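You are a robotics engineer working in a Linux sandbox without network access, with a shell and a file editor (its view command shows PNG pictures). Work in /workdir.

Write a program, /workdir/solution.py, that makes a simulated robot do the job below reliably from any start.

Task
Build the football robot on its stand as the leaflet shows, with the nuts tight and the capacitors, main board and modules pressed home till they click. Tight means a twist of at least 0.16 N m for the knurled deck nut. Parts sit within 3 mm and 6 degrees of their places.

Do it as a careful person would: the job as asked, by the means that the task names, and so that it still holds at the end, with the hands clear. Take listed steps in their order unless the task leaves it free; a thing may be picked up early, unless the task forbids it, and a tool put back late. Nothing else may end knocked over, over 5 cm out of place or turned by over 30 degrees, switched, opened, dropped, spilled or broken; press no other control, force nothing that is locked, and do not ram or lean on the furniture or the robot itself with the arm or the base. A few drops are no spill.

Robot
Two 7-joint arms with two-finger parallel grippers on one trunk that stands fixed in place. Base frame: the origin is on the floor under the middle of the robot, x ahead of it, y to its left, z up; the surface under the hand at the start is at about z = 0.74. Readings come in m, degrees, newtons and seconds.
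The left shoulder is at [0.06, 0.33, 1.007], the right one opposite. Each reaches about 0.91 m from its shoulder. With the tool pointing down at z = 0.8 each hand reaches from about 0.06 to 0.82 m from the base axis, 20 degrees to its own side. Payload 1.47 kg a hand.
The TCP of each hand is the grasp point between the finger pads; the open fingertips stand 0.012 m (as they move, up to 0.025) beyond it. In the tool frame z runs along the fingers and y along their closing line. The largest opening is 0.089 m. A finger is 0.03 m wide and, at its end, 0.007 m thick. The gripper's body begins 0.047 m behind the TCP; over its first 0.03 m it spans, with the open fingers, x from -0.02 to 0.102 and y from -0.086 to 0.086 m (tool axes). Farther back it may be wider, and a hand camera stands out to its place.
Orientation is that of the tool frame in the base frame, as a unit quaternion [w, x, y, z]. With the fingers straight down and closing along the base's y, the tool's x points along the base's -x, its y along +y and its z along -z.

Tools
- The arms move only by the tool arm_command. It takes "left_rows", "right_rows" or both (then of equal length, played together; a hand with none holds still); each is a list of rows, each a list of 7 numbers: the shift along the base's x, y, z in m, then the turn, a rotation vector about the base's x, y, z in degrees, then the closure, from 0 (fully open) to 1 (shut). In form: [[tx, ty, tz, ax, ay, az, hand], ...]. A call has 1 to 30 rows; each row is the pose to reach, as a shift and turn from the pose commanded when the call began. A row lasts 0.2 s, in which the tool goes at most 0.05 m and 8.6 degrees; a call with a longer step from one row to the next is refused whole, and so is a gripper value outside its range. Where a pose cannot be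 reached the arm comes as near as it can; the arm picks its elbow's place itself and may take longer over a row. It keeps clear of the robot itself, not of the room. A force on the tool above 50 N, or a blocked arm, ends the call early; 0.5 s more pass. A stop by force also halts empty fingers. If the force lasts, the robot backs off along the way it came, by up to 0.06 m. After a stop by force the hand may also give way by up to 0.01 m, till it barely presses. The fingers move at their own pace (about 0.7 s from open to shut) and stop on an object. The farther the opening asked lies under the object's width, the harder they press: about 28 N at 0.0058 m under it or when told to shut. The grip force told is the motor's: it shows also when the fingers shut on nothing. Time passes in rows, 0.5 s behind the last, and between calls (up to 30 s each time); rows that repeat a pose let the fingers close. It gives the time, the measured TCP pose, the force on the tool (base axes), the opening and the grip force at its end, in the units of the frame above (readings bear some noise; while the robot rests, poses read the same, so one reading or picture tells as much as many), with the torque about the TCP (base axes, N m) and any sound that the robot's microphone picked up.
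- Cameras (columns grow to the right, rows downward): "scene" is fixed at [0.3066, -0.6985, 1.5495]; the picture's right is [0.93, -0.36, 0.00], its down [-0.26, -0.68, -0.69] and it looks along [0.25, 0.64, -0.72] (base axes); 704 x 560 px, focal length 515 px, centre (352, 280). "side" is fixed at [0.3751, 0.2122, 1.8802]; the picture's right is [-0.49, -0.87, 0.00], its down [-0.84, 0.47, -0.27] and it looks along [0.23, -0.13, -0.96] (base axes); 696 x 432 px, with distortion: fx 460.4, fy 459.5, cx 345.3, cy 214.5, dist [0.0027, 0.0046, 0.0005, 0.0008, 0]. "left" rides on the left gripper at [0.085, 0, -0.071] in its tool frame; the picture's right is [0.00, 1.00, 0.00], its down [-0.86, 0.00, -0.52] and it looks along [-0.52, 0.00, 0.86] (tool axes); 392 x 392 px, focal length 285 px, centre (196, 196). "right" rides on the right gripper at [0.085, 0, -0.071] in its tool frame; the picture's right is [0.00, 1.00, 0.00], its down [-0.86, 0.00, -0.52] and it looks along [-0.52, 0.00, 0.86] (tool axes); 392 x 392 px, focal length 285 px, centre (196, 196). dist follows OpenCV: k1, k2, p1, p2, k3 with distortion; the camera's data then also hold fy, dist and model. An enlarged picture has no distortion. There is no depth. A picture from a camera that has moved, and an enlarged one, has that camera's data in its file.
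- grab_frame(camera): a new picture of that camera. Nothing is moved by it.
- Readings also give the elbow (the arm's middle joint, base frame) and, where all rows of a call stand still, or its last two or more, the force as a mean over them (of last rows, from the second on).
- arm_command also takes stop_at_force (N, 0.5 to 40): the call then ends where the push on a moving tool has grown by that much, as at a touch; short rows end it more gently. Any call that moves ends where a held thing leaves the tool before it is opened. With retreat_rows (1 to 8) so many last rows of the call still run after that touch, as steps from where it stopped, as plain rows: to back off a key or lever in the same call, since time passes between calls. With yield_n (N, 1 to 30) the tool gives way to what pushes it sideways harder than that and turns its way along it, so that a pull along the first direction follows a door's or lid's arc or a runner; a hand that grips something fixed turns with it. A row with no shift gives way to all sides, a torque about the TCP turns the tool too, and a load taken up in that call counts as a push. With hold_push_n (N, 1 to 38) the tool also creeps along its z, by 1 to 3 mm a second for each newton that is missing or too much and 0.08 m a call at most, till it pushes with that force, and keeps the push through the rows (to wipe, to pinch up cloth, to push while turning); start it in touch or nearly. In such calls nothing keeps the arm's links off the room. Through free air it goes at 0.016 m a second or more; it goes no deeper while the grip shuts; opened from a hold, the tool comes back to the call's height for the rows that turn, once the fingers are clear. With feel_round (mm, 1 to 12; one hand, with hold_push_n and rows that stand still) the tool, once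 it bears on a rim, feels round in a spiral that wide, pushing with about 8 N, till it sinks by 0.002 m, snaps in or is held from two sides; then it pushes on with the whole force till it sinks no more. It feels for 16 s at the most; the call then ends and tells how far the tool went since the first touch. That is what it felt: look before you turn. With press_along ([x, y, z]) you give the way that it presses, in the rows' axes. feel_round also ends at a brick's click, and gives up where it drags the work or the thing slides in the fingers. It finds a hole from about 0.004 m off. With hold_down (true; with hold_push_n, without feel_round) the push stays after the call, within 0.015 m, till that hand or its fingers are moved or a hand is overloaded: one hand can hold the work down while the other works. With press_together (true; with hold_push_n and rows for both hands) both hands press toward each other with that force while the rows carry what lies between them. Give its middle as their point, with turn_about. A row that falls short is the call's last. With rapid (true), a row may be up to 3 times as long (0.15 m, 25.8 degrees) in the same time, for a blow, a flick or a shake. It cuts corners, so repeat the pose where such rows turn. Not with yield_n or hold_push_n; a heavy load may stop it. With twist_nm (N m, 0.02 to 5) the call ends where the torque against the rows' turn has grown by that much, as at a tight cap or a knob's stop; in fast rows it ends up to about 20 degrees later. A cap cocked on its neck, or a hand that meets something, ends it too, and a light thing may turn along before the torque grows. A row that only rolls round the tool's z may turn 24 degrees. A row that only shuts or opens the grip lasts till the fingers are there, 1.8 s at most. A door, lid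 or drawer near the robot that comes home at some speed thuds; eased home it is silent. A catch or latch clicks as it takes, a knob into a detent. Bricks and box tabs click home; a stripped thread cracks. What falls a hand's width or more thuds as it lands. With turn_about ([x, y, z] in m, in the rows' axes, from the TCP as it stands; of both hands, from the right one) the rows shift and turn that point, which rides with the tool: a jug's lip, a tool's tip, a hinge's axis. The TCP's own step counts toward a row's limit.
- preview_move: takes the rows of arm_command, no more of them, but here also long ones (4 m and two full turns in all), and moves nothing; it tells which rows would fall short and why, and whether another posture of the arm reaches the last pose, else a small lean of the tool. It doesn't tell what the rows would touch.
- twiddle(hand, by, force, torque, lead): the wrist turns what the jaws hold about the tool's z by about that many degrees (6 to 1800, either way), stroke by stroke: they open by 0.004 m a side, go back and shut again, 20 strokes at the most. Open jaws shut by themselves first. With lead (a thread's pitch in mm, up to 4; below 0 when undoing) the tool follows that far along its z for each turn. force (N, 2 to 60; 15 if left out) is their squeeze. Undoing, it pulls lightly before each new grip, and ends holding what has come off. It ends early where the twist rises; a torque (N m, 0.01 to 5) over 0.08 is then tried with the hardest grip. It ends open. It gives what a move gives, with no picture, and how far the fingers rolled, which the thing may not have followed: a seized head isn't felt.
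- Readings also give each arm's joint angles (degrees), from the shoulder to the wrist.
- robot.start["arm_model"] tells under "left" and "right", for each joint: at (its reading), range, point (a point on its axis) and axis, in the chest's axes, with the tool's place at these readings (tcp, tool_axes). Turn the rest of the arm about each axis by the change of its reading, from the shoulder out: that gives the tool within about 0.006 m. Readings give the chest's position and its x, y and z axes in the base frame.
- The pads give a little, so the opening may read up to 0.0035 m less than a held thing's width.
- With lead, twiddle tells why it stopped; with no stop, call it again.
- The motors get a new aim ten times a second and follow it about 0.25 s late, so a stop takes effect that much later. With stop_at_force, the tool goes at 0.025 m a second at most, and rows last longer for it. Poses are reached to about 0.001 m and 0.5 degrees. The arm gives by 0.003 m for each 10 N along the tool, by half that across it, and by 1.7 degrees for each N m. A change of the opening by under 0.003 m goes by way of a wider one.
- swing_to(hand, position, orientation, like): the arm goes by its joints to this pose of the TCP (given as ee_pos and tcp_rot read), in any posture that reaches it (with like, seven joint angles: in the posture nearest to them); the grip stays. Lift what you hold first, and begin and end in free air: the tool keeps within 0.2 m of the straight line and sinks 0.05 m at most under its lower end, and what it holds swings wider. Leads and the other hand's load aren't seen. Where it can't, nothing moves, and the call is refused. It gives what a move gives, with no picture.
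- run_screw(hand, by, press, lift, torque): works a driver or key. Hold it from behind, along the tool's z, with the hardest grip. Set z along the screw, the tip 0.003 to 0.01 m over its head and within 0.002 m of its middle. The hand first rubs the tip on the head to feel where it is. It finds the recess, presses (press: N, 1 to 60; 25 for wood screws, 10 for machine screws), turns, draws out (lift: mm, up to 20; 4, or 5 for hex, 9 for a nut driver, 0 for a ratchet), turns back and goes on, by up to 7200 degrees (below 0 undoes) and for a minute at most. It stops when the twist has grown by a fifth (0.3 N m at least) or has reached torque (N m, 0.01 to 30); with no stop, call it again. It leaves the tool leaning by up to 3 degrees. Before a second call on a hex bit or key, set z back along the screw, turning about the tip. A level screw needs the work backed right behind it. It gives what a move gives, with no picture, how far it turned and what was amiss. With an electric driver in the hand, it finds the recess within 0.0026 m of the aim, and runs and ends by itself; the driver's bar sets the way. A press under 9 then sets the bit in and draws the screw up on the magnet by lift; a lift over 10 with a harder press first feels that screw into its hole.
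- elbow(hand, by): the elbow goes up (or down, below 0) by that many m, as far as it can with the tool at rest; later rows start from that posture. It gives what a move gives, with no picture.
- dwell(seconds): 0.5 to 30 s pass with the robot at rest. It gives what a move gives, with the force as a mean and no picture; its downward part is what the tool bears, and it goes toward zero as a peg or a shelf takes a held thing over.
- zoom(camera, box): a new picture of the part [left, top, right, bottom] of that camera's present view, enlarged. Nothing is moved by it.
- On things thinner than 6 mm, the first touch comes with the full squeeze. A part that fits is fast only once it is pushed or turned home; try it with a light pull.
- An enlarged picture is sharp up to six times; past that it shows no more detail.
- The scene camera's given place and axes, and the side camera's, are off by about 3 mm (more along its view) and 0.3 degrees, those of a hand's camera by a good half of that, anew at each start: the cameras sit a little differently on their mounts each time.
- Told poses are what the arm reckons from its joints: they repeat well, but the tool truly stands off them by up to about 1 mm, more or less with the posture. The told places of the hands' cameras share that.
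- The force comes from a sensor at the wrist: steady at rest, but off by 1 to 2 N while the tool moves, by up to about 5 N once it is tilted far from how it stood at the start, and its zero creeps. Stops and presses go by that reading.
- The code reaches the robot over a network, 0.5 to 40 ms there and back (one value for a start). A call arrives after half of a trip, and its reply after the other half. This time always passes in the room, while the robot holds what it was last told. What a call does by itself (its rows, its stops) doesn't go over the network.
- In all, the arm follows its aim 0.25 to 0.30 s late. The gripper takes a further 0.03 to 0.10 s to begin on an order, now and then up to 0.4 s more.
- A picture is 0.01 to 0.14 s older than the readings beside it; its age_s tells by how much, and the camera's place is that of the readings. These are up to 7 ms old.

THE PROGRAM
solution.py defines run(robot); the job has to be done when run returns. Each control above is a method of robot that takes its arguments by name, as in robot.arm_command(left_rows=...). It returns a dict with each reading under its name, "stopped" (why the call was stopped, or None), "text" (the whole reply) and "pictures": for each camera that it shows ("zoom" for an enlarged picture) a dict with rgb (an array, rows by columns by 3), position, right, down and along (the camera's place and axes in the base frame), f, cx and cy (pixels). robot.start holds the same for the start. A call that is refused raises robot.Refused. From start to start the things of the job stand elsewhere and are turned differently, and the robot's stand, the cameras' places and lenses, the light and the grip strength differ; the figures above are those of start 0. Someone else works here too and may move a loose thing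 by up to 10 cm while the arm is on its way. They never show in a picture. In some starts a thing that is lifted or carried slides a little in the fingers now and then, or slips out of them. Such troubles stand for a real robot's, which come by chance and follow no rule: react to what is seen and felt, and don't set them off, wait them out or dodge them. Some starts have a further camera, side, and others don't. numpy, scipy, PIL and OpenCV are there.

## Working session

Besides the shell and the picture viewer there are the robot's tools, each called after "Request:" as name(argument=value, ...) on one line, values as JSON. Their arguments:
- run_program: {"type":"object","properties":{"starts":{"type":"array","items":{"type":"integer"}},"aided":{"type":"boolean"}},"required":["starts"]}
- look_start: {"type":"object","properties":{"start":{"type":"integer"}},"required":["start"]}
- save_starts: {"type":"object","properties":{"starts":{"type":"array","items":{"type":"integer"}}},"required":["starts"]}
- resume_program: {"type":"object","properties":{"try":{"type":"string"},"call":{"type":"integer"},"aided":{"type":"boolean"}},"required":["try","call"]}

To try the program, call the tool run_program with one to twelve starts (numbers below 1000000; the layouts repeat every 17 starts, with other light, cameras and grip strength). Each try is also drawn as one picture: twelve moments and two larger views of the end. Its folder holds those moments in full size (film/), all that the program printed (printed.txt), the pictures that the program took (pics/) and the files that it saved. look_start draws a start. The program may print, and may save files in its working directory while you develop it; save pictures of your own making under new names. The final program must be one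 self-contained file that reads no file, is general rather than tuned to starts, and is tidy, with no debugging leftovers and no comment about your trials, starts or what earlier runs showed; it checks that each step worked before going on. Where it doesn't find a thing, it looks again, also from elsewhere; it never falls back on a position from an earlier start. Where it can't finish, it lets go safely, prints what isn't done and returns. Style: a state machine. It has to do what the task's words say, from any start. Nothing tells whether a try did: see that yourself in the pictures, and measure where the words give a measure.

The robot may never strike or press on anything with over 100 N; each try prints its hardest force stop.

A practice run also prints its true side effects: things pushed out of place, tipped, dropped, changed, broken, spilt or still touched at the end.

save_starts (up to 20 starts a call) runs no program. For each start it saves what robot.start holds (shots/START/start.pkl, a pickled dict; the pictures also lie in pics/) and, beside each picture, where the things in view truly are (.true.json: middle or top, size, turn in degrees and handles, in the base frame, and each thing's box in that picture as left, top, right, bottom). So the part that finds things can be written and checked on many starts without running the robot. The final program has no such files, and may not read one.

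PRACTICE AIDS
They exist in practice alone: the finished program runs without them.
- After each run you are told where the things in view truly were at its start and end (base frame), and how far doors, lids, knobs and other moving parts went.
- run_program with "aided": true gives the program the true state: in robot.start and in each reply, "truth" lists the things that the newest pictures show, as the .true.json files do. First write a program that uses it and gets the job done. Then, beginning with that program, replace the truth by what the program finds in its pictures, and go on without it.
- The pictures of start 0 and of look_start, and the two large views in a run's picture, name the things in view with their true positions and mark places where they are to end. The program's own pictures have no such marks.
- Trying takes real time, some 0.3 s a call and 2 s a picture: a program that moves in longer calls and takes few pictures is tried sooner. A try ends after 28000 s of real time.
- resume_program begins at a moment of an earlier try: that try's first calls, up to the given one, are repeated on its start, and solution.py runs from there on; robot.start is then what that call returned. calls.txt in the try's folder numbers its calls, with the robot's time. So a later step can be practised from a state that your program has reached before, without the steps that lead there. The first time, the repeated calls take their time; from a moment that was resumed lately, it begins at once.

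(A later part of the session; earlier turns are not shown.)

```bash
cd /workdir && cat src/50_planning.py && cat src/10_geometry.py
```

```text
# ---------------------------------------------------------------- the leaflet's steps and the grips for them

@dataclasses.dataclass(frozen=True, eq=False)
class Step:
    name: str
    host: str               # the part that it is fitted to
    seat: np.ndarray        # in the host's frame
    entry: float            # how high over its seat the part begins to engage
    rise: float             # how high over its seat it is free of all the rest
    ways: int = 1           # in how many turned ways it fits
    finish: str = "rest"    # or "click", or "screw"

    def __str__(self):
        return {"rest": "fit the {}", "click": "press the {} home", "screw": "screw the {} tight"}[self.finish].format(self.name)


STEPS = [Step("solenoid", "chassis", shift(0, -17), 7, 85), Step("dribbler", "chassis", shift(0, -60), 8, 85, 2),
         *[Step("drive", "chassis", T, 8, 85) for T in WHEELS],
         *[Step("capacitor", "chassis", shift(x, 2), 8, 85, 24, "click") for x in (34, -34)],
         *[Step("sleeve", "chassis", shift(*post), POST_HEIGHT, 85, 24) for post in POSTS],
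         Step("deck", "chassis", shift(z=DECK_LEVEL), 15, 30),
         *[Step("nut", "deck", shift(*post, DECK_THICK), 12.5, 28, 24, "screw") for post in POSTS],
         Step("board", "deck", shift(0, -28, DECK_THICK), 10.5, 28, 1, "click"),
         Step("gyro", "board", shift(33, 0, 13.9), 5.6, 30, 2, "click"),
         Step("radio", "board", shift(-33, 0, 13.9), 5.6, 30, 2, "click"),
         Step("battery", "deck", shift(0, 68.5, -DECK_LEVEL), DECK_TOP, 85)]


@dataclasses.dataclass(frozen=True, eq=False)
class Grip:
    tool: np.ndarray        # the tool's pose in the part's frame
    width: float
    flaw: float = 0.0       # how much worse it is than a deep and square one
    final: bool = False     # whether the part can be fitted from it


ALONG_X, ALONG_Y, ALL_ROUND = (90, 270), (0, 180), range(0, 360, 15)
SQUARE, SLIGHT, STEEP, ANY_PITCH = (0,), (-12, 0, 12), range(-60, 61, 12), range(-180, 180, 12)


def grips(centre, width, bite, yaws, pitches=ANY_PITCH, final=False, aside=0):
    """Grips round a point of a part; the fingertips reach beyond that point by the bite."""
    return [Grip(tool_pose(centre, yaw, pitch) @ shift(x, 0, bite - tip_depth(width)), width,
                 final * abs(pitch) / 25 + max(2 - bite, 0) / 12 + aside / 25, final)
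            for yaw in yaws for pitch in pitches for x in {aside, -aside}]


def module_grips(wide, deep):
    return [grip for width, yaws in ((wide, ALONG_X), (deep, ALONG_Y)) for grip in
            grips((0, 0, 10), width, 5, yaws, SQUARE, True) + grips((0, 0, 10), width, 2, yaws) + grips((0, 0, 10), width, -3, yaws)]


GRIPS = {
    "solenoid": grips((0, 0, 15), 26, 5, ALONG_X, SQUARE, True) + grips((0, 0, 15), 26, 5, ALONG_X, STEEP)
    + grips((0, -10, 14), 70, 1, ALONG_Y),
    "dribbler": grips((0, 0, 48), 16, 9, ALONG_Y, SLIGHT, True) + grips((0, 0, 48), 16, 9, ALONG_Y, STEEP)
    + grips((0, 0, 42), 76, 5, ALONG_X) + grips((0, 0, 34), 76, -6, ALONG_X),
    "drive": grips((10.3, 0, 38), 36.4, 10, ALONG_X, SLIGHT, True) + grips((10.3, 0, 38), 36.4, 10, ALONG_X)
    + grips((10.3, 0, 32), 36.4, 2, ALONG_X) + grips((24.1, 0, 21.2), 56.6, 7, ALONG_Y),
    "capacitor": grips((0, 0, 45), 22, 4, ALL_ROUND, SQUARE, True) + grips((0, 0, 34), 22, 5, ALL_ROUND, STEEP)
    + grips((0, 0, 30), 22, 5, ALONG_Y) + grips((0, 0, 36), 22, 6, ALONG_Y, aside=8),
    "sleeve": grips((0, 0, 50), 12.9, 8, ALL_ROUND, SLIGHT, True) + grips((0, 0, 46), 12.9, 4, ALL_ROUND, STEEP)
    + grips((0, 0, 29), 12.9, 4, ALONG_Y) + grips((0, 0, 46), 12.9, 3, ALONG_Y, aside=11),
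    "deck": grips((0, -27.85, 8), 13.9, 4.3, ALONG_Y, SQUARE, True) + grips((0, -27.85, 9.5), 13.9, 1.5, ALONG_Y, (-15, 15)),
    "nut": grips((0, 0, 9), 22.6, 5, ALL_ROUND, SQUARE, True) + grips((0, 0, 9), 22.6, 2, ALL_ROUND, range(-24, 25, 12))
    + [grip for aside in (0, 6, 11) for grip in grips((0, 0, 9.2), 22.6, 1.5, ALONG_Y, aside=aside)],
    "board": grips((0, 0, 23), 22.1, 5, ALONG_X + ALONG_Y, SQUARE, True)
    + grips((0, 0, 25), 22.1, 2, ALONG_Y, range(-24, 25, 12)) + grips((0, 0, 13), 56, 1, ALONG_Y),
    "gyro": module_grips(22.8, 22.8),
    "radio": module_grips(19.8, 25.8),
    "battery": grips((0, 0, 84), 18.4, 10, ALONG_Y, SLIGHT, True) + grips((0, 0, 86), 34.8, 8, ALONG_X, range(-36, 37, 12), True)
    + grips((0, 0, 62), 18.4, 6, ALONG_Y) + grips((0, 0, 62), 34.8, 3, ALONG_X) + grips((0, 0, 62), 34.8, -5, ALONG_X),
}
STANDING = {"drive": turn(Y, -13)}
HOVER, LIFT = 70.0, 45.0


def lowest(shape, T):
    return apply(T, shape.corners)[:, 2].min()


def hand_gap(tool, opening, others):
    """About how near the fingers and the palm come to other things or to the table."""
    return min(min(gap(shape, tool, others), lowest(shape, tool) - TABLE + 0.7) for shape in (fingers(round(opening)), PALM))


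def handy(tool):
    """Whether the tool points down steeply enough, with both fingers about equally high."""
    return angle(tool[:3, 2], -Z) < 66 and abs(tool[2, 1]) < 0.42


def cheapest(ways):
    return sorted((way for way in ways if way[0] < np.inf), key=lambda way: way[0])


@dataclasses.dataclass
class Plan:
    hand: Hand
    grip: Grip
    opening: float          # of the fingers on their way to the part
    goal: np.ndarray        # the part's pose when it is let go
    final: bool


class Planner:
    """Finds a grip that takes a part to its seat, or else to a place where it can be gripped anew."""

    def __init__(self, scene, hands, thing, step, shunned):
        self.scene, self.hands, self.thing, self.step, self.shunned = scene, hands, thing, step, shunned
        self.shape, self.grips, self.others = thing.kind.shape, GRIPS[step.name], scene.bodies(thing)
        self.standing, self.rooms = STANDING.get(step.name, np.eye(4)), {}

    def room(self, tool, width, part, play):
        """The best opening for coming to a part or leaving it, and the room that the hand then has."""
        key = (tool.round(1) + 0).tobytes(), width, play
        if key not in self.rooms:
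            best = width, min(hand_gap(tool, width, self.others), gap(PALM, tool, [(self.shape, part)]))
            options = []
            for opening in (min(width + extra, FULL_OPENING) for extra in play if best[1] > 0.8):
                room = min(hand_gap(tool @ shift(z=-back), opening, self.others) for back in (0, 20, 45, 80))
                options.append((min(room, best[1] + 2, 0.5 * (opening - width) + 3 * (len(play) == 1)), opening))
                if room > 0.5 * (opening - width):
                    break
            self.rooms[key] = max(options)[::-1] if options else best
        return self.rooms[key]

    def effort(self, hand, part, grip, rise=LIFT):
        """How hard it is to reach a grip, and to lift the part from there; inf if that cannot be done."""
        tool = part @ grip.tool
        strain = max(hand.strain(tool), hand.stretch(shift(z=rise) @ tool), hand.stretch(tool @ shift(z=-HOVER)))
        failures = sum(max(1 - apart(tool, T)[1] / 50, 0) for other, T in self.shunned
                       if other is hand and apart(tool, T)[0] < 30)
        across = max(-hand.side * tool[1, 3] - 120, 0) / 200
        return strain ** 3 + (angle(tool[:3, 2], -Z) / 50) ** 2 + across + 0.6 * failures if strain < 1 else np.inf

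    def cramp(self, part, grip, play=(16, 10, 6)):
        room = self.room(part @ grip.tool, grip.width, part, play)[1]
        return 1.5 * max(1 - room / 5, 0) ** 2 if room > 0.8 else np.inf

    def picks(self, part, grips, count=10):
        """Cost, hand and grip of the best ways to take up a part; grips tells a further cost for each."""
        ways, found = [], []
        for grip, cost in grips.items():
            tool = part @ grip.tool
            if handy(tool) and lowest(fingers(round(grip.width)), tool) > TABLE:
                cost += grip.flaw + abs(tool[2, 1])
                ways += [(cost + self.effort(hand, part, grip), hand, grip) for hand in self.hands]
        for cost, hand, grip in cheapest(ways):
            if len(found) < count or cost < found[count - 1][0]:
                found = cheapest(found + [(cost + self.cramp(part, grip), hand, grip)])
        return found[:count]

    def fittings(self):
        """For each hand and final grip, the cost of the best way to hold the part at its seat, and that seat."""
        seat, table, efforts = self.scene.all(self.step.host)[0].pose @ self.step.seat, {}, {}
        for hand, grip in itertools.product(self.hands, (grip for grip in self.grips if grip.final)):
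            ways = []
            for part in (seat @ turn(Z, 360 * k / self.step.ways) for k in range(self.step.ways)):
                key = hand, ((part @ grip.tool).round(1) + 0).tobytes()
                if key not in efforts:
                    cost = self.effort(hand, part, grip, self.step.rise)
                    efforts[key] = cost + self.cramp(part, grip, (5,)) if cost < np.inf else cost
                ways.append((efforts[key], part))
            for way in cheapest(ways)[:1]:
                table[hand, grip] = way
        return table

    def to_seat(self, part):
        """Cost, hand and grip of the ways that take a part straight to its seat."""
        return cheapest((cost + self.fittings[hand, grip][0], hand, grip)
                        for cost, hand, grip in self.picks(part, {grip: 0 for _, grip in self.fittings}, 40)
                        if (hand, grip) in self.fittings)

    def to_stand(self, part):
        """The same for the ways that take a part up so that it can be stood on the table."""
        return self.picks(part, {grip: 0 for grip in self.grips if self.lowered(self.standing, grip)[1] < 5}, 1)

    def free_places(self):
        """Some places on the table with room round them, near the part and the stand if possible."""
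        stand, here = self.scene.all("chassis")[0].pose[:3, 3], self.thing.middle
        grid = np.array([[x, y, TABLE + 8] for x in np.arange(self.scene.table[0] + 40 + self.shape.radius, 720, 25)
                         for y in np.arange(-500, 501, 25)])
        room = np.min([cKDTree(apply(T, shape.cloud)[:, :2]).query(grid[:, :2])[0] for shape, T in self.others], 0) - self.shape.radius
        cost = (np.maximum(70 - room, 0) / 35) ** 2 + np.abs(grid[:, 0] - 500) / 300 \
            + np.abs(grid[:, 1] - stand[1]) / 700 + np.linalg.norm(grid - here, axis=1) / 500
        places = []
        for k in np.argsort(cost):
            if room[k] > 12 and len(places) < 7 and all(np.linalg.norm(grid[k] - place) > 110 for _, place in places):
                places.append((cost[k], grid[k]))
        return places

    def lowered(self, attitude, grip):
        """The part in this attitude as near the table as it and the hand can come, and how far it then has to fall."""
        part = shift(z=TABLE - lowest(self.shape, attitude)) @ attitude
        tool = part @ grip.tool
        if not handy(tool) or abs(tool[2, 1]) > 0.3:
            return part, np.inf
        fall = max(TABLE + 1 - min(lowest(shape, tool) for shape in (fingers(round(grip.width)), PALM)), 0)
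        return shift(z=fall) @ part, fall

    @staticmethod
    def righted(grip):
        """The most nearly upright attitude that a part can be given in this grip."""
        return max((tool_pose((0, 0, 0), 0, pitch) @ inv(grip.tool) for pitch in STEEP), key=lambda T: T[2, 2])

    def by_way_of(self, picks, attitude, onward):
        """Ways to put the part down from one of the picks, in the attitude for its grip, such that there is a way onward."""
        ways, checked, after = [], [], {}
        for pick, hand, grip in picks:
            low, fall = self.lowered(attitude(grip), grip)
            for (cost, place), yaw in itertools.product(self.free_places, range(0, 360, 20)):
                goal = shift(*place[:2]) @ turn(Z, yaw) @ shift(*-apply(low, self.shape.middle)[:2]) @ low
                ways.append((cost + pick + self.effort(hand, goal, grip), hand, grip, goal, shift(z=-fall) @ goal))
        for cost, hand, grip, goal, rest in cheapest(ways):
            if (len(checked) >= 6 and cost > checked[0][0]) or len(after) > 25:
                break
            cost, key = cost + self.cramp(goal, grip, (10,)), rest.round(1).tobytes()
            if cost < np.inf:
                if key not in after:
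                    after[key] = min((way[0] for way in onward(rest)), default=np.inf) if onward else 0
                checked = cheapest(checked + [(cost + 0.5 * after[key], hand, grip, goal)])
        return checked

    def plan(self):
        """The best plan for the part as it lies: to its seat, stood up, moved as it is, or at least turned more upright."""
        part = self.thing.pose

        def plan(hand, grip, goal, final):
            return Plan(hand, grip, self.room(part @ grip.tool, grip.width, part, (16, 10, 6))[0], goal, final)

        for _, hand, grip in self.to_seat(part):
            return plan(hand, grip, self.fittings[hand, grip][1], True)
        for attitude, onward, most in ((lambda grip: self.standing, self.to_seat, 5),
                                       (lambda grip: pose(rot=part[:3, :3]), self.to_stand, 2), (self.righted, None, 30)):
            falls = {grip: self.lowered(attitude(grip), grip)[1] for grip in self.grips if handy(part @ grip.tool)}
            grips = {grip: fall / (most + 2) + angle(attitude(grip)[:3, 2], Z) / 15 for grip, fall in falls.items() if fall < most}
            for _, hand, grip, goal in self.by_way_of(self.picks(part, grips), attitude, onward):
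                return plan(hand, grip, goal, False)
        return None

    def put_down(self, hand, grip):
        """A plan for freeing the hand of the part that it holds in this grip, if there is any."""
        for attitude, onward in ((lambda grip: self.standing, self.to_seat), (self.righted, None)):
            if self.lowered(attitude(grip), grip)[1] < 30:
                for _, _, _, goal in self.by_way_of([(0, hand, grip)], attitude, onward):
                    return Plan(hand, grip, grip.width, goal, False)
        return None
import collections
import contextlib
import dataclasses
import enum
import functools
import itertools

import cv2
import numpy as np
from scipy import ndimage
from scipy.spatial import ConvexHull, cKDTree
from scipy.spatial.transform import Rotation

# ---------------------------------------------------------------- geometry

X, Y, Z = np.eye(3)


def unit(v):
    v = np.asarray(v, float)
    return v / np.maximum(np.linalg.norm(v, axis=-1, keepdims=True), 1e-12)


def pose(at=(0, 0, 0), rot=None):
    """A 4 x 4 pose from a place and a rotation matrix."""
    T = np.eye(4)
    T[:3, 3] = at
    if rot is not None:
        T[:3, :3] = rot
    return T


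def shift(x=0.0, y=0.0, z=0.0):
    return pose((x, y, z))


def turn(axis, degrees=1.0):
    """The pose that turns about an axis through the origin."""
    return pose(rot=Rotation.from_rotvec(np.asarray(axis, float) * degrees, degrees=True).as_matrix())


def inv(T):
    return pose(-T[:3, :3].T @ T[:3, 3], T[:3, :3].T)


def apply(T, points):
    return np.asarray(points, float) @ T[:3, :3].T + T[:3, 3]


def rotvec(T):
    return Rotation.from_matrix(T[:3, :3]).as_rotvec(degrees=True)


def nudge(T, step):
    """T shifted by step[:3] and turned about its own origin by the rotation vector step[3:]."""
    return pose(T[:3, 3] + step[:3], turn(step[3:])[:3, :3] @ T[:3, :3])


def offset(T, ref):
    """The step that nudges ref onto T."""
    return np.r_[T[:3, 3] - ref[:3, 3], rotvec(T @ inv(ref))]


def apart(A, B):
    """Distance and angle between two poses."""
    step = offset(A, B)
    return np.linalg.norm(step[:3]), np.linalg.norm(step[3:])


def angle(a, b):
    return np.degrees(np.arccos(np.clip(unit(a) @ unit(b), -1, 1)))


def swing(a, b):
    """The shortest turn that takes direction a to direction b."""
    return turn(unit(np.cross(a, b)), angle(a, b))


def heading(v):
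    return np.degrees(np.arctan2(v[1], v[0]))


def levelled(T, height):
    return shift(*T[:2, 3], height) @ turn(Z, heading(T[:3, 0]))


def arc(radius, start, stop, count):
    a = np.radians(np.linspace(start, stop, count))
    return radius * np.c_[np.cos(a), np.sin(a)]


def spread(lo, hi, step):
    """The middles of equal pieces of about that length."""
    count = int(abs(hi - lo) / step + 0.937) or 1
    return lo + (hi - lo) * (np.arange(count) + 0.5) / count


# ---------------------------------------------------------------- solid models

class Solid:
    """A convex prism of one paint: a counter-clockwise outline swept from lo to hi along a frame's z."""

    def __init__(self, outline, lo, hi, paint, frame=np.eye(4), bevel=0.0, radius=None):
        self.outline, self.lo, self.hi = np.asarray(outline, float), lo, hi
        self.paint, self.frame, self.bevel, self.radius = paint, frame, bevel, radius
        self.sides = np.roll(self.outline, -1, 0) - self.outline
        self.normals = unit(np.c_[self.sides[:, 1], -self.sides[:, 0], np.zeros(len(self.sides))])

    def moved(self, T):
        return Solid(self.outline, self.lo, self.hi, self.paint, T @ self.frame, self.bevel, self.radius)

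    def planes(self):
        normals = np.r_[self.normals, [Z, -Z]]
        reach = np.r_[np.sum(self.normals[:, :2] * self.outline, 1), self.hi, -self.lo]
        normals = normals @ self.frame[:3, :3].T
        return np.c_[normals, reach + normals @ self.frame[:3, 3]]

    def corners(self):
        return apply(self.frame, [[*p, z] for p in self.outline for z in (self.lo, self.hi)])

    def rim(self, step):
        """Places round the outline, with their outward normals."""
        if self.radius:
            a = spread(0, 2 * np.pi, min(step / self.radius, 0.6))
            return [(self.radius * n, n) for n in np.c_[np.cos(a), np.sin(a), 0 * a]]
        return [(np.r_[p + side * s, 0], n) for p, side, n in zip(self.outline, self.sides, self.normals)
                for s in spread(0, 1, step / np.linalg.norm(side))]

    def edges(self, step):
        """Rows of: centre of rounding, tangent, both face normals (zero on a rod's side), rounding radius."""
        b, rows = self.bevel, []
        flat = self.hi - self.lo < 0.3
        for p, n in self.rim(step):
            for z, up in ((self.hi, Z),) if flat else ((self.lo, -Z), (self.hi, Z)):
                rows.append([*(p + z * Z - b * (n + up)), *np.cross(Z, n), *n, *up, b])
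        for z in () if flat else spread(self.lo + b, self.hi - b, step):
            if self.radius:
                rows += [[0, 0, z, 0, 0, way, 0, 0, 0, 0, 0, 0, self.radius] for way in (1, -1)]
                continue
            for p, n, m in zip(self.outline, self.normals, np.roll(self.normals, 1, 0)):
                if n @ m < 0.9:
                    rows.append([*(np.r_[p, z] - b * (n + m)), *Z, *n, *m, b])
        rows = np.array(rows)
        rows[:, :12] = (rows[:, :12].reshape(-1, 3) @ self.frame[:3, :3].T).reshape(-1, 12)
        rows[:, :3] += self.frame[:3, 3]
        return rows

    def skin(self, step):
        """Rows of: a point of the surface, its normal, the area that it stands for."""
        rim, heights = self.rim(step), spread(self.lo, self.hi, step)
        area = np.linalg.norm(self.sides, axis=1).sum() * (self.hi - self.lo) / len(rim) / len(heights)
        rows = [[*(p + z * Z), *n, area] for p, n in rim for z in heights] if area > 0.1 * step else []
        (x0, y0), (x1, y1) = self.outline.min(0), self.outline.max(0)
        grid = np.array([[x, y] for x in spread(x0, x1, step) for y in spread(y0, y1, step)])
        inside = grid[(grid @ self.normals[:, :2].T <= np.sum(self.normals[:, :2] * self.outline, 1)).all(1)]
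        area = (x1 - x0) * (y1 - y0) / len(grid)
        rows += [[*p, z, *up, area] for p in inside for z, up in ((self.lo, -Z), (self.hi, Z))]
        rows = np.array(rows).reshape(-1, 7)
        return np.c_[apply(self.frame, rows[:, :3]), rows[:, 3:6] @ self.frame[:3, :3].T, rows[:, 6]]


def span(extent):
    """A pair of limits; one number stands for a width about zero."""
    return (-extent / 2, extent / 2) if np.isscalar(extent) else tuple(sorted(extent))


def box(xs, ys, zs, paint, bevel=0.0):
    (x0, x1), (y0, y1) = span(xs), span(ys)
    return Solid([[x0, y0], [x1, y0], [x1, y1], [x0, y1]], *span(zs), paint, bevel=bevel)


def rod(axis, through, diameter, ends, paint, bevel=0.0):
    """A cylinder through a point; its ends are measured from there along the axis."""
    count = 8 if diameter < 8 else 14 if diameter < 30 else 22
    outline = arc(diameter / (1 + np.cos(np.pi / count)), 0, 360, count + 1)[:-1]
    frame = pose(through) @ (turn(X, 180) if axis[2] == -1 else swing(Z, axis))
    return Solid(outline, *span(ends), paint, frame, bevel, diameter / 2)


def patch(xs, ys, z, paint):
    return box(xs, ys, (z - 0.05, z + 0.05), paint)


def spot(axis, at, diameter, paint):
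    return rod(axis, at, diameter, 0.1, paint)


def fence(xs, ys, wall, height, paint):
    """Four walls round a pocket."""
    (x0, x1), (y0, y1), zs = span(xs), span(ys), (0, height)
    return [box((x0 - wall, x1 + wall), ends, zs, paint) for ends in ((y0 - wall, y0), (y1, y1 + wall))] + \
           [box(ends, ys, zs, paint) for ends in ((x0 - wall, x0), (x1, x1 + wall))]


def placed(T, solids):
    return [s.moved(T) for s in solids]


class Shape:
    """Solids that move as one, with the samples that fitting and clearance checks need."""

    def __init__(self, solids, step=2.0):
        self.solids, self.step = solids, step
        planes = [s.planes() for s in solids]
        self.planes = np.concatenate(planes)
        self.first = np.cumsum([0] + [len(p) for p in planes[:-1]])
        self.paints = np.array([PAINT_NAMES.index(s.paint) for s in solids])
        corners = np.concatenate([s.corners() for s in solids])
        self.corners = corners[ConvexHull(corners).vertices]
        self.middle = (corners.min(0) + corners.max(0)) / 2
        self.radius = np.linalg.norm(corners - self.middle, axis=1).max()
        self.round = all(s.radius and abs(s.frame[2, 2]) > 0.99 for s in solids)

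    def edges(self):
        """Edge samples and the solid of each."""
        rows = [s.edges(self.step) for s in self.solids]
        return np.concatenate(rows), np.repeat(np.arange(len(rows)), [len(r) for r in rows])

    def skin(self):
        """Surface samples that lie open, and the paint of each."""
        rows = [s.skin(1.6 * self.step) for s in self.solids]
        paints = np.repeat(self.paints, [len(r) for r in rows])
        rows = np.concatenate(rows)
        lies_open = self.distance(rows[:, :3] + 0.02 * rows[:, 3:6]) > 0
        return rows[lies_open], paints[lies_open]

    def cloud(self):
        return np.r_[self.skin[0][:, :3], self.corners]

    def distance(self, points):
        """About how far points lie outside the shape; below zero inside."""
        beyond = points @ self.planes[:, :3].T - self.planes[:, 3]
        return np.maximum.reduceat(beyond, self.first, 1).min(1)

    def cast(self, origins, rays):
        """Distance to the first hit of each ray (inf where none) and the solid that is hit."""
        planes = self.planes.astype(np.float32)
        slope = rays.astype(np.float32) @ planes[:, :3].T
        slope[np.abs(slope) < 1e-7] = 1e-7
        t = (planes[:, 3] - np.atleast_2d(origins).astype(np.float32) @ planes[:, :3].T) / slope
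        enter = np.maximum.reduceat(np.where(slope < 0, t, -np.inf), self.first, 1)
        leave = np.minimum.reduceat(np.where(slope > 0, t, np.inf), self.first, 1)
        enter[(enter > leave) | (enter < 0)] = np.inf
        return enter.min(1), enter.argmin(1)
```

```bash
cd /workdir && cat dev/x_dev.py dev/data.py dev/mk.py dev/build.sh; cat dev/ts.sh dev/t_fix.py dev/t_plan.py; sed -n 1,60p dev/measure.py
```

```text
def run(robot):
    import pickle, time, os, json, re, traceback
    np.set_printoptions(precision=2,suppress=True,linewidth=200)
    RESUME=globals().get('RESUME'); spent={}; cams={}; out_file=open('log.txt','w')
    def say(*a): print(*a,file=out_file,flush=True)
    class Spy:
        Refused=robot.Refused; n=0; start=dict(robot.start); last=robot.start
        def __getattr__(s,name):
            def f(**k):
                s.n+=1
                t=time.time(); r=getattr(robot,name)(**k); spent[name]=spent.get(name,0)+time.time()-t
                if 'left_ee_pos' in r: s.last=r
                s.truth=r.get('truth') or s.truth
                for l in r['text'].split('\n'):
                    if l.startswith('heard') or (l.startswith('stopped') and 'as much as was asked' not in l): say('      !',s.n,l[:230])
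                return r
            return f
    spy=Spy(); spy.truth=[]
    if RESUME:
        d=pickle.loads(RESUME); spy.start=d['start']; spy.n=d['n']
    job=Job(spy); state=State.SURVEY
    def dump(state):
        sc=job.scene; w=job.way
        d=dict(n=spy.n,state=state.name,start={k:v for k,v in spy.start.items() if k not in('pictures','truth')},last={k:v for k,v in spy.last.items() if k not in('pictures','truth')},
            things=[(t.kind.name,t.pose,t.borne,t.merit,t.seated and STEPS.index(t.seated)+1) for t in sc.things],thing=sc.things.index(job.thing) if job.thing in sc.things else None,
            mounts=[h.mount.error for h in job.hands],closure=[h.closure for h in job.hands],heard=[h.heard for h in job.hands],hand=job.hands.index(job.hand),held=job.held,
            way=w and (job.hands.index(w.hand),(w.grip.tool,w.grip.width,w.grip.pitch,w.grip.final),w.opening,w.goal,w.final),step=job.step and STEPS.index(job.step),
            extra={k:v for k,v in vars(job).items() if isinstance(v,(int,float,bool,np.ndarray,np.bool_)) and k!='held'})
        pickle.dump(d,open(f'state_{spy.n:04d}_{state.name}.pkl','wb'))
    if RESUME:
        sc=job.scene; sc.things=[Thing(KINDS[n],T,b,m,STEPS[k-1] if k else None) for n,T,b,m,k in d['things']]; job.thing=None if d['thing'] is None else sc.things[d['thing']]
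        for h,m,c,he in zip(job.hands,d['mounts'],d['closure'],d['heard']): h.mount.error=m; h.closure=c; h.read(d["last"]); h.aim=h.pose; h.heard=he
        job.hand=job.hands[d['hand']]; job.held=d['held']; spy.last=d['last']; vars(job).update(d['extra'])
        if d['way']: a,g,o,goal,fin=d['way']; job.way=Plan(job.hands[a],Grip(*g),o,goal,fin)
        state=State[d['state']]
    TN={'drive':'drive unit','solenoid':'kicker solenoid','dribbler':'dribbler head','sleeve':'spacer sleeve','deck':'deck plate','battery':'battery pack','capacitor':'kicker capacitor','nut':'knurled deck nut','board':'main board'}
    def vs_truth(kind,T):
        c=apply(T,kind.shape.middle); tt=[t for t in spy.truth if t['name']==TN.get(kind.name)]
        if not tt: return ''
        t=min(tt,key=lambda t:np.linalg.norm(np.array(t['centre'])*1000-c))
        return f"[truth-est {(np.array(t['centre'])*1000-c).round(1)} tilt {t['tilt']}/{angle(T[:3,2],Z):.0f} yaw {t['yaw']}/{heading(T[:3,0]):.0f}]"
    def save(tag,p,shape,T):
        im=np.ascontiguousarray(p.rgb[...,::-1]); o=Outline(p,shape,T,[t.body for t in job.scene.things if t.kind.shape is not shape and not (shape is CHASSIS and t.kind.name=='chassis')])
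        if len(o.index):
            for q,s in zip(p.project(o.locate(T)[0])[0],o.signed): cv2.circle(im,tuple(int(round(x*8)) for x in q),7,(0,255,0) if s else (255,0,255),-1,cv2.LINE_AA,3)
        cv2.imwrite(f'v_{spy.n:04d}_{tag}.jpg',im,[cv2.IMWRITE_JPEG_QUALITY,85])
    def log(tag,*what):
        out=[]
        for w in what:
            if isinstance(w,tuple) and isinstance(w[0],Picture): save(tag,*w)
            elif isinstance(w,Picture): save(tag,w,*job.thing.body)
            elif isinstance(w,Thing): out.append(vs_truth(w.kind,w.pose))
            elif isinstance(w,Exception): out.append(str(w)[:200] if isinstance(w,(Trouble,robot.Refused)) else 'BUG '+traceback.format_exc())
            elif isinstance(w,(float,np.floating)): out.append(f'{w:.2f}')
            elif isinstance(w,str): out.append(' '.join(l for l in w.split('\n') if not re.match(r'(left|right)[_ ](ee|tcp|wrist|mean|open|finger|joint|elbow)|chest|time:|stopped|heard',l)))
            else: out.append(str(w))
        say('    ',spy.n,tag,*out)
    job.log=log
    def spy_pic(h):
        take=h.picture
        def picture(box=None):
            p=take(box); cv2.imwrite(f'p_{spy.n:04d}.jpg',p.rgb[...,::-1],[cv2.IMWRITE_JPEG_QUALITY,96,cv2.IMWRITE_JPEG_SAMPLING_FACTOR,cv2.IMWRITE_JPEG_SAMPLING_FACTOR_444])
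            cams[spy.n]=dict(hand=h.name,told=p.told,tool=p.tool,f=p.f,centre=p.centre,opening=h.opening,truth=spy.truth); return p
        h.picture=picture
    for h in job.hands: spy_pic(h)
    t0=time.time()
    if 'before' in globals(): state=before(job,state,spy) or state
    while state is not State.DONE:
        dump(state)
        if 'stop' in globals() and stop(job,state): break
        say(spy.n,state.name,job.step.name if job.step else '',f't{time.time()-t0:.0f} r{spy.last["time"]:.0f}')
        was=state; state=job.advance(state)
        if was is State.SURVEY: say('   ',' '.join(f'{t.kind.name} {t.merit:.2f}' for t in job.scene.things),'MISSING',[k.name for k in KINDS.values() if job.scene.missing(k)])
        if was is State.CALIBRATE: say('   ',[offset(h.mount.error,np.eye(4)) for h in job.hands],job.chassis.pose[:3,3],heading(job.chassis.pose[:3,0]))
        if was is State.INSPECT and job.thing: say(f'    {job.thing.middle.round(0)} merit {job.thing.merit:.2f} borne {job.thing.borne:.2f}',vs_truth(job.thing.kind,job.thing.pose))
        if was is State.PLAN and state is State.PICK:
            w=job.way; say('   ',w.hand.name,f'w{w.grip.width} p{w.grip.pitch} open {w.opening:.0f} final {w.final} goal {w.goal[:3,3].round(0)}')
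        if was is State.REVIEW: say('    chassis',job.chassis.pose[:3,3],heading(job.chassis.pose[:3,0]))
    pickle.dump(cams,open('cams.pkl','wb'))
    print('calls',spy.n,'real',round(time.time()-t0),{k:round(v) for k,v in spent.items()},'cpu',round(time.process_time()),'left',len(job.steps))
import os; os.environ['OMP_NUM_THREADS']=os.environ['OPENBLAS_NUM_THREADS']='1'
import sys,glob,json,pickle,os,time; sys.path.insert(0,'/workdir/dev')
from mont import mont
for f in sorted(glob.glob('/workdir/src/[0-6]*.py')): exec(compile(open(f).read(),f,'exec'))
src=open('/workdir/dev/measure.py').read(); exec(src[src.index('def load'):])
np.set_printoptions(precision=2,suppress=True,linewidth=170)
SH={'drive unit':DRIVE,'kicker solenoid':SOLENOID,'dribbler head':DRIBBLER,'spacer sleeve':SLEEVE,'deck plate':DECK,'battery pack':BATTERY,'kicker capacitor':CAPACITOR,'knurled deck nut':NUT,'main board':BOARD}
def survey_pics(run):
    fs=sorted(glob.glob(f'/workdir/runs/{run}/pics/*zoom.png'))[:16]; MR,ML=Mount(),Mount()
    return [load(f,MR if k<8 else ML) for k,f in enumerate(fs)]
def true_pose(t):
    sh=SH[t['name']]; R=turn(Z,t['yaw'])
    if t['name']=='drive unit' and t['tilt']>90: R=turn(Z,t['yaw']+180)@turn(Y,-t['tilt'])
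    elif t['name']=='drive unit': R=R@turn(Y,-t['tilt'])
    return shift(*np.array(t['centre'])*1000)@R@shift(*-sh.middle)
TN={'drive unit':'drive','kicker solenoid':'solenoid','dribbler head':'dribbler','spacer sleeve':'sleeve','deck plate':'deck','battery pack':'battery','kicker capacitor':'capacitor','knurled deck nut':'nut','main board':'board'}
def survey9(run):
    fs=[f for f in sorted(glob.glob(f'/workdir/runs/{run}/pics/*.png')) if '/000_' not in f][:17]; ML,MR=Mount(),Mount()
    pics=[load(f,ML if k<9 else MR) for k,f in enumerate(fs)]
    for p in pics:
        p.tool=p.told@inv(HAND_CAMERA); p.blockers=[(fingers(89),p.tool)]
    return pics
def compare(scene,truth):
    out=[]
    for name,kind in KINDS.items():
        line=''
        for th in scene.all(name):
            T=th.pose; sh=kind.shape; c=th.middle; tt=[t_ for t_ in truth if TN.get(t_['name'])==name]; e=f'{c.round(0)} {heading(T[:3,0]):.0f}' if th.merit<1.2 else ''
            tilt=angle(T[:3,2],Z)
            if tt:
                t_=min(tt,key=lambda t_:np.linalg.norm(np.array(t_['centre'])*1000-c)); d=np.linalg.norm(c-np.array(t_['centre'])*1000)
                dy=0 if sh.round or tilt>30 else (heading(T[:3,0])-t_['yaw']+180)%360-180
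                if name=='dribbler': dy=(dy+90)%180-90
                e=f"" if d<7 and abs(tilt-t_['tilt'])<9 and abs(dy)<9 else f"BAD {c.round(0)} d {d:.0f} tilt {tilt:.0f}/{t_['tilt']} dy {dy:.0f}"
            line+=f' {th.merit:.2f}'+(f' {e},' if e else '')
        out.append(name+(' MISSING' if scene.missing(kind) else '')+line)
    return ' '.join(out)
def run_dir(run): return sorted(glob.glob(f'/workdir/runs/{run}*'),key=len)[0]
def state(run,n,kind='*'): return pickle.load(open(glob.glob(f'{run_dir(run)}/state_{n:04d}_{kind}.pkl')[0],'rb'))
def scene_of(d):
    sc=Scene(); sc.things=[Thing(KINDS[n],T,b,m,STEPS[k-1] if k else None) for n,T,b,m,k in d['things']]; return sc
def pic(run,n,d):
    c=pickle.load(open(run_dir(run)+'/cams.pkl','rb'))[n]; p=Picture.__new__(Picture); p.rgb=cv2.imread(f'{run_dir(run)}/p_{n:04d}.jpg')[...,::-1].copy()
    p.mount=Mount(); p.mount.error=d['mounts'][c['hand']=='right']; p.f,p.centre,p.told,p.tool,p.truth,p.n=c['f'],c['centre'],c['told'],c['tool'],c['truth'],n
    p.blockers=[(fingers(round(c['opening'])),p.tool),(PALM_FRONT,p.tool)]; return p
def pics(run,a,b,d): return [pic(run,n,d) for n in sorted(pickle.load(open(run_dir(run)+'/cams.pkl','rb'))) if a<n<=b]

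def job_of(run,n,kind='*'):
    d=state(run,n,kind)
    class R: start=d['start']
    job=Job(R); job.scene=sc=scene_of(d); job.thing=None if d['thing'] is None else sc.things[d['thing']]
    for h,m,c in zip(job.hands,d['mounts'],d['closure']): h.mount.error=m; h.closure=c; h.read(d["last"]); h.aim=h.pose
    job.hand=job.hands[d['hand']]; job.held=d['held']; vars(job).update(d['extra'])
    if d['way']: a,g,o,goal,fin=d['way']; job.way=Plan(job.hands[a],Grip(*g),o,goal,fin)
    return job,d
"""usage: mk.py [RUN CALL] [-s 'stop expr'] [-x extra.py] -> solution.py with the dev harness"""
import sys,glob,subprocess,argparse
a=argparse.ArgumentParser(); a.add_argument('run',nargs='?'); a.add_argument('call',nargs='?',type=int); a.add_argument('-s'); a.add_argument('-x'); a.add_argument('-t'); a=a.parse_args()
x=''
if a.run:
    fs=sorted(glob.glob(f'/workdir/runs/{a.run}*/**/state_{a.call:04d}_{a.t or "*"}.pkl',recursive=True),key=lambda f:__import__('os').path.getmtime(f)); print(fs[0])
    x+=f'RESUME={open(fs[0],"rb").read()!r}\n'
if a.s: x+=f'def stop(job,state):\n    return {a.s}\n'
if a.x: x+=open(a.x).read()
open('/tmp/x.py','w').write(x+'\n')
subprocess.run(['bash','/workdir/dev/build.sh','/tmp/x.py','dev/x_dev.py'])
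#!/bin/bash
# usage: build.sh [extra files...]  -> solution.py = src/*.py + extras
cd /workdir; python - "$@" <<'P'
import sys,glob
parts=[open(f).read().strip('\n') for f in sorted(glob.glob('src/*.py'))+sys.argv[1:]]
open('solution.py','w').write('\n\n\n'.join(parts)+'\n')
P
python -m py_compile solution.py && wc -l solution.py
cd /workdir
python dev/t_search.py 009_start{17,18,19,20} > /tmp/a.txt 2>&1 & python dev/t_search.py 009_start{21,22,23,24,25} > /tmp/b.txt 2>&1; wait; cat /tmp/a.txt /tmp/b.txt
exec(open('/workdir/dev/data.py').read()); cv2.setNumThreads(1)
def survey(run):
    if run.startswith('009'): return survey9(run)
    return pics(run,0,38,state(run,0))
for run in sys.argv[1:]:
    ps=survey(run); out=[]
    for seed in range(2):
        t0=time.time(); sc=Scene(); sc.rng=np.random.default_rng(seed); sc.find_fixtures(ps); c=sc.things[0].pose
        print(run,len(ps),'t%.0f'%(time.time()-t0),' | '.join(f'{t.kind.name} {t.merit:.2f} {t.borne:.2f} {(t.pose[:2,3]-c[:2,3]).round(0)} {heading(t.pose[:3,0]):.0f}' for t in sc.things[1:]),flush=True)
import os; os.environ['OMP_NUM_THREADS']=os.environ['OPENBLAS_NUM_THREADS']='1'
exec(open('/workdir/dev/data.py').read())
for f in sorted(glob.glob('/workdir/src/[45]*.py')): exec(compile(open(f).read(),f,'exec'))
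class R: start=pickle.load(open('/workdir/shots/0/start.pkl','rb'))
hands=[Hand(R,'left'),Hand(R,'right')]
for run in sys.argv[1:]:
    sc=Scene(); sc.things=[Thing(KINDS[n],T) for n,T in pickle.load(open(f'/tmp/{run}.pkl','rb'))]; print(run)
    for step in STEPS:
        th=[t for t in sc.all(step.name) if not t.seated]
        if not th: continue
        th=th[0]; line=''
        for k in range(4):
            t=time.time(); P=Planner(sc,hands,th,step,()); p=next(P.plans(),None)
            if p is None: line+=f' NO PLAN {th.middle.round(0)} tilt {angle(th.pose[:3,2],Z):.0f} t{time.time()-t:.1f}'; break
            a,b=th.pose@p.grip.tool,p.goal@p.grip.tool
            line+=f" [{p.hand.name[0]} w{p.grip.width:.0f} p{p.grip.pitch} lean {angle(a[:3,2],-Z):.0f}>{angle(b[:3,2],-Z):.0f} room {P.room(a,p.grip.width,th.pose,(16,10,6))[1]:.1f}>{P.room(b,p.grip.width,p.goal,(5,) if p.final else (10,))[1]:.1f} s {p.hand.strain(a):.1f}>{p.hand.strain(b):.1f} t{time.time()-t:.1f}]"
            th.pose=p.goal
            if p.final: break
        th.pose=sc.all('chassis')[0].pose@step.seat; th.seated=True
        print(' ',step.name,line,flush=True)
import sys,glob,json,pickle,os; sys.path.insert(0,'/workdir/dev')
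from mont import mont
for f in ('10_geometry','15_paints','30_vision'): exec(open(f'/workdir/src/{f}.py').read())
def load(f,mount):
    d=json.load(open(f[:-4]+'.json')); d['rgb']=cv2.imread(f)[...,::-1].copy(); p=Picture(d,mount); p.name=f; return p
def draw(p,bodies,others=(),scale=1,reach=None):
    im=cv2.resize(p.rgb[...,::-1],None,fx=scale,fy=scale,interpolation=cv2.INTER_CUBIC)
    for k,(shape,T) in enumerate(bodies):
        o=Outline(p,shape,T,list(others)+bodies[:k]+bodies[k+1:])
        if not len(o.index): continue
        uv=(p.project(o.locate(T)[0])[0]+.5)*scale-.5
        for q,s,w in zip(uv,o.signed,o.weight):
            cv2.circle(im,tuple(int(round(x*8)) for x in q),7,(0,255,0) if s else (255,0,255) if w>.5 else (255,255,0),-1,cv2.LINE_AA,3)
    return im
def bundle(items,mounts,reaches,freecam=True,freeshape=True,picsig=0.3):
    """items: dict(build, par, free, T, sig(6), pics)"""
    pics=list({id(p):p for it in items for p in it['pics']}.values())
    for p in pics:
        if not hasattr(p,'told0'): p.told0=p.told.copy()
    for it in items: it.setdefault('T0',it['T'].copy()); it.setdefault('par0',dict(it['par']))
    for reach in reaches:
        n=6*len(mounts)+3*len(pics); cols=[]
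        for it in items: cols.append(n); n+=6+(len(it['free']) if freeshape else 0)
        H=np.zeros((n,n)); g=np.zeros(n)
        for it,c0 in zip(items,cols):
            shape=Shape(it['build'](**it['par']),it.get('step',1.5)); T=it['T']; alt=[]
            if freeshape: alt=[Shape(it['build'](**{**it['par'],k:it['par'][k]+1e-4}),it.get('step',1.5)) for k in it['free']]
            res=[]
            for o in outlines(it['pics'],shape,T,()):
                pts,out,s,w=o.match(T,reach); w=w/(1+(s/(reach*.35))**2)**2/0.3**2; res.append(s[w>1])
                J=np.zeros((len(s),n)); J[:,c0:c0+6]=levers(pts,out,T)
                P=o.picture.pose; L=levers(pts,out,P); m=mounts.index(o.picture.mount)
                J[:,6*m:6*m+3]=-L[:,:3]@P[:3,:3]; J[:,6*m+3:6*m+6]=-L[:,3:]@P[:3,:3]
                k=6*len(mounts)+3*[id(p) for p in pics].index(id(o.picture)); J[:,k:k+3]=-out
                for k,a in enumerate(alt):
                    if len(a.edges[0])!=len(shape.edges[0]): continue
                    o.shape=a; J[:,c0+6+k]=np.clip(np.sum((o.locate(T)[0]-pts)*out,1)/1e-4,-5,5)
                H+=J.T@(J*w[:,None]); g+=J.T@(w*s)
            it['rms']=np.sqrt(np.mean(np.concatenate(res)**2)) if res else -1
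            pr=1/np.array(it['sig'],float)**2; H[range(c0,c0+6),range(c0,c0+6)]+=pr; g[c0:c0+6]-=pr*offset(T,it['T0'])
            for k,a in enumerate(alt):
                nm=it['free'][k]; H[c0+6+k,c0+6+k]+=2; g[c0+6+k]-=.1*(it['par'][nm]-it['par0'][nm])
        for m,M in enumerate(mounts):
            pr=1/np.array([1.5]*3+[.17]*3)**2*(20 if freecam else 1e8); H[range(6*m,6*m+6),range(6*m,6*m+6)]+=pr
            if freecam: g[6*m:6*m+6]-=pr*offset(M.error,np.eye(4))
        for k,p in enumerate(pics):
            c=6*len(mounts)+3*k; pr=20/picsig**2; H[range(c,c+3),range(c,c+3)]+=pr; g[c:c+3]-=pr*(p.told[:3,3]-p.told0[:3,3])
        d=np.linalg.solve(H,g)
        for m,M in enumerate(mounts): M.error=M.error@nudge(np.eye(4),d[6*m:6*m+6])
        for k,p in enumerate(pics): c=6*len(mounts)+3*k; p.told[:3,3]+=d[c:c+3]
        for it,c0 in zip(items,cols):
            it['T']=nudge(it['T'],d[c0:c0+6])
            if freeshape:
                for k,nm in enumerate(it['free']): it['par'][nm]+=d[c0+6+k]
def report(it):
    T=it['T']; print(it['name'],'rms %.2f'%it['rms'],np.round(T[:3,3],1),np.round(Rotation.from_matrix(T[:3,:3]).as_euler('ZYX',degrees=True),1),' '.join(f'{k}={it["par"][k]:.2f}' for k in it['free']))
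def tri(obs):
    A=np.zeros((3,3));b=np.zeros(3)
    for p,u,v in obs:
        d=p.rays([u,v]);M=np.eye(3)-np.outer(d,d);A+=M;b+=M@p.pose[:3,3]
```

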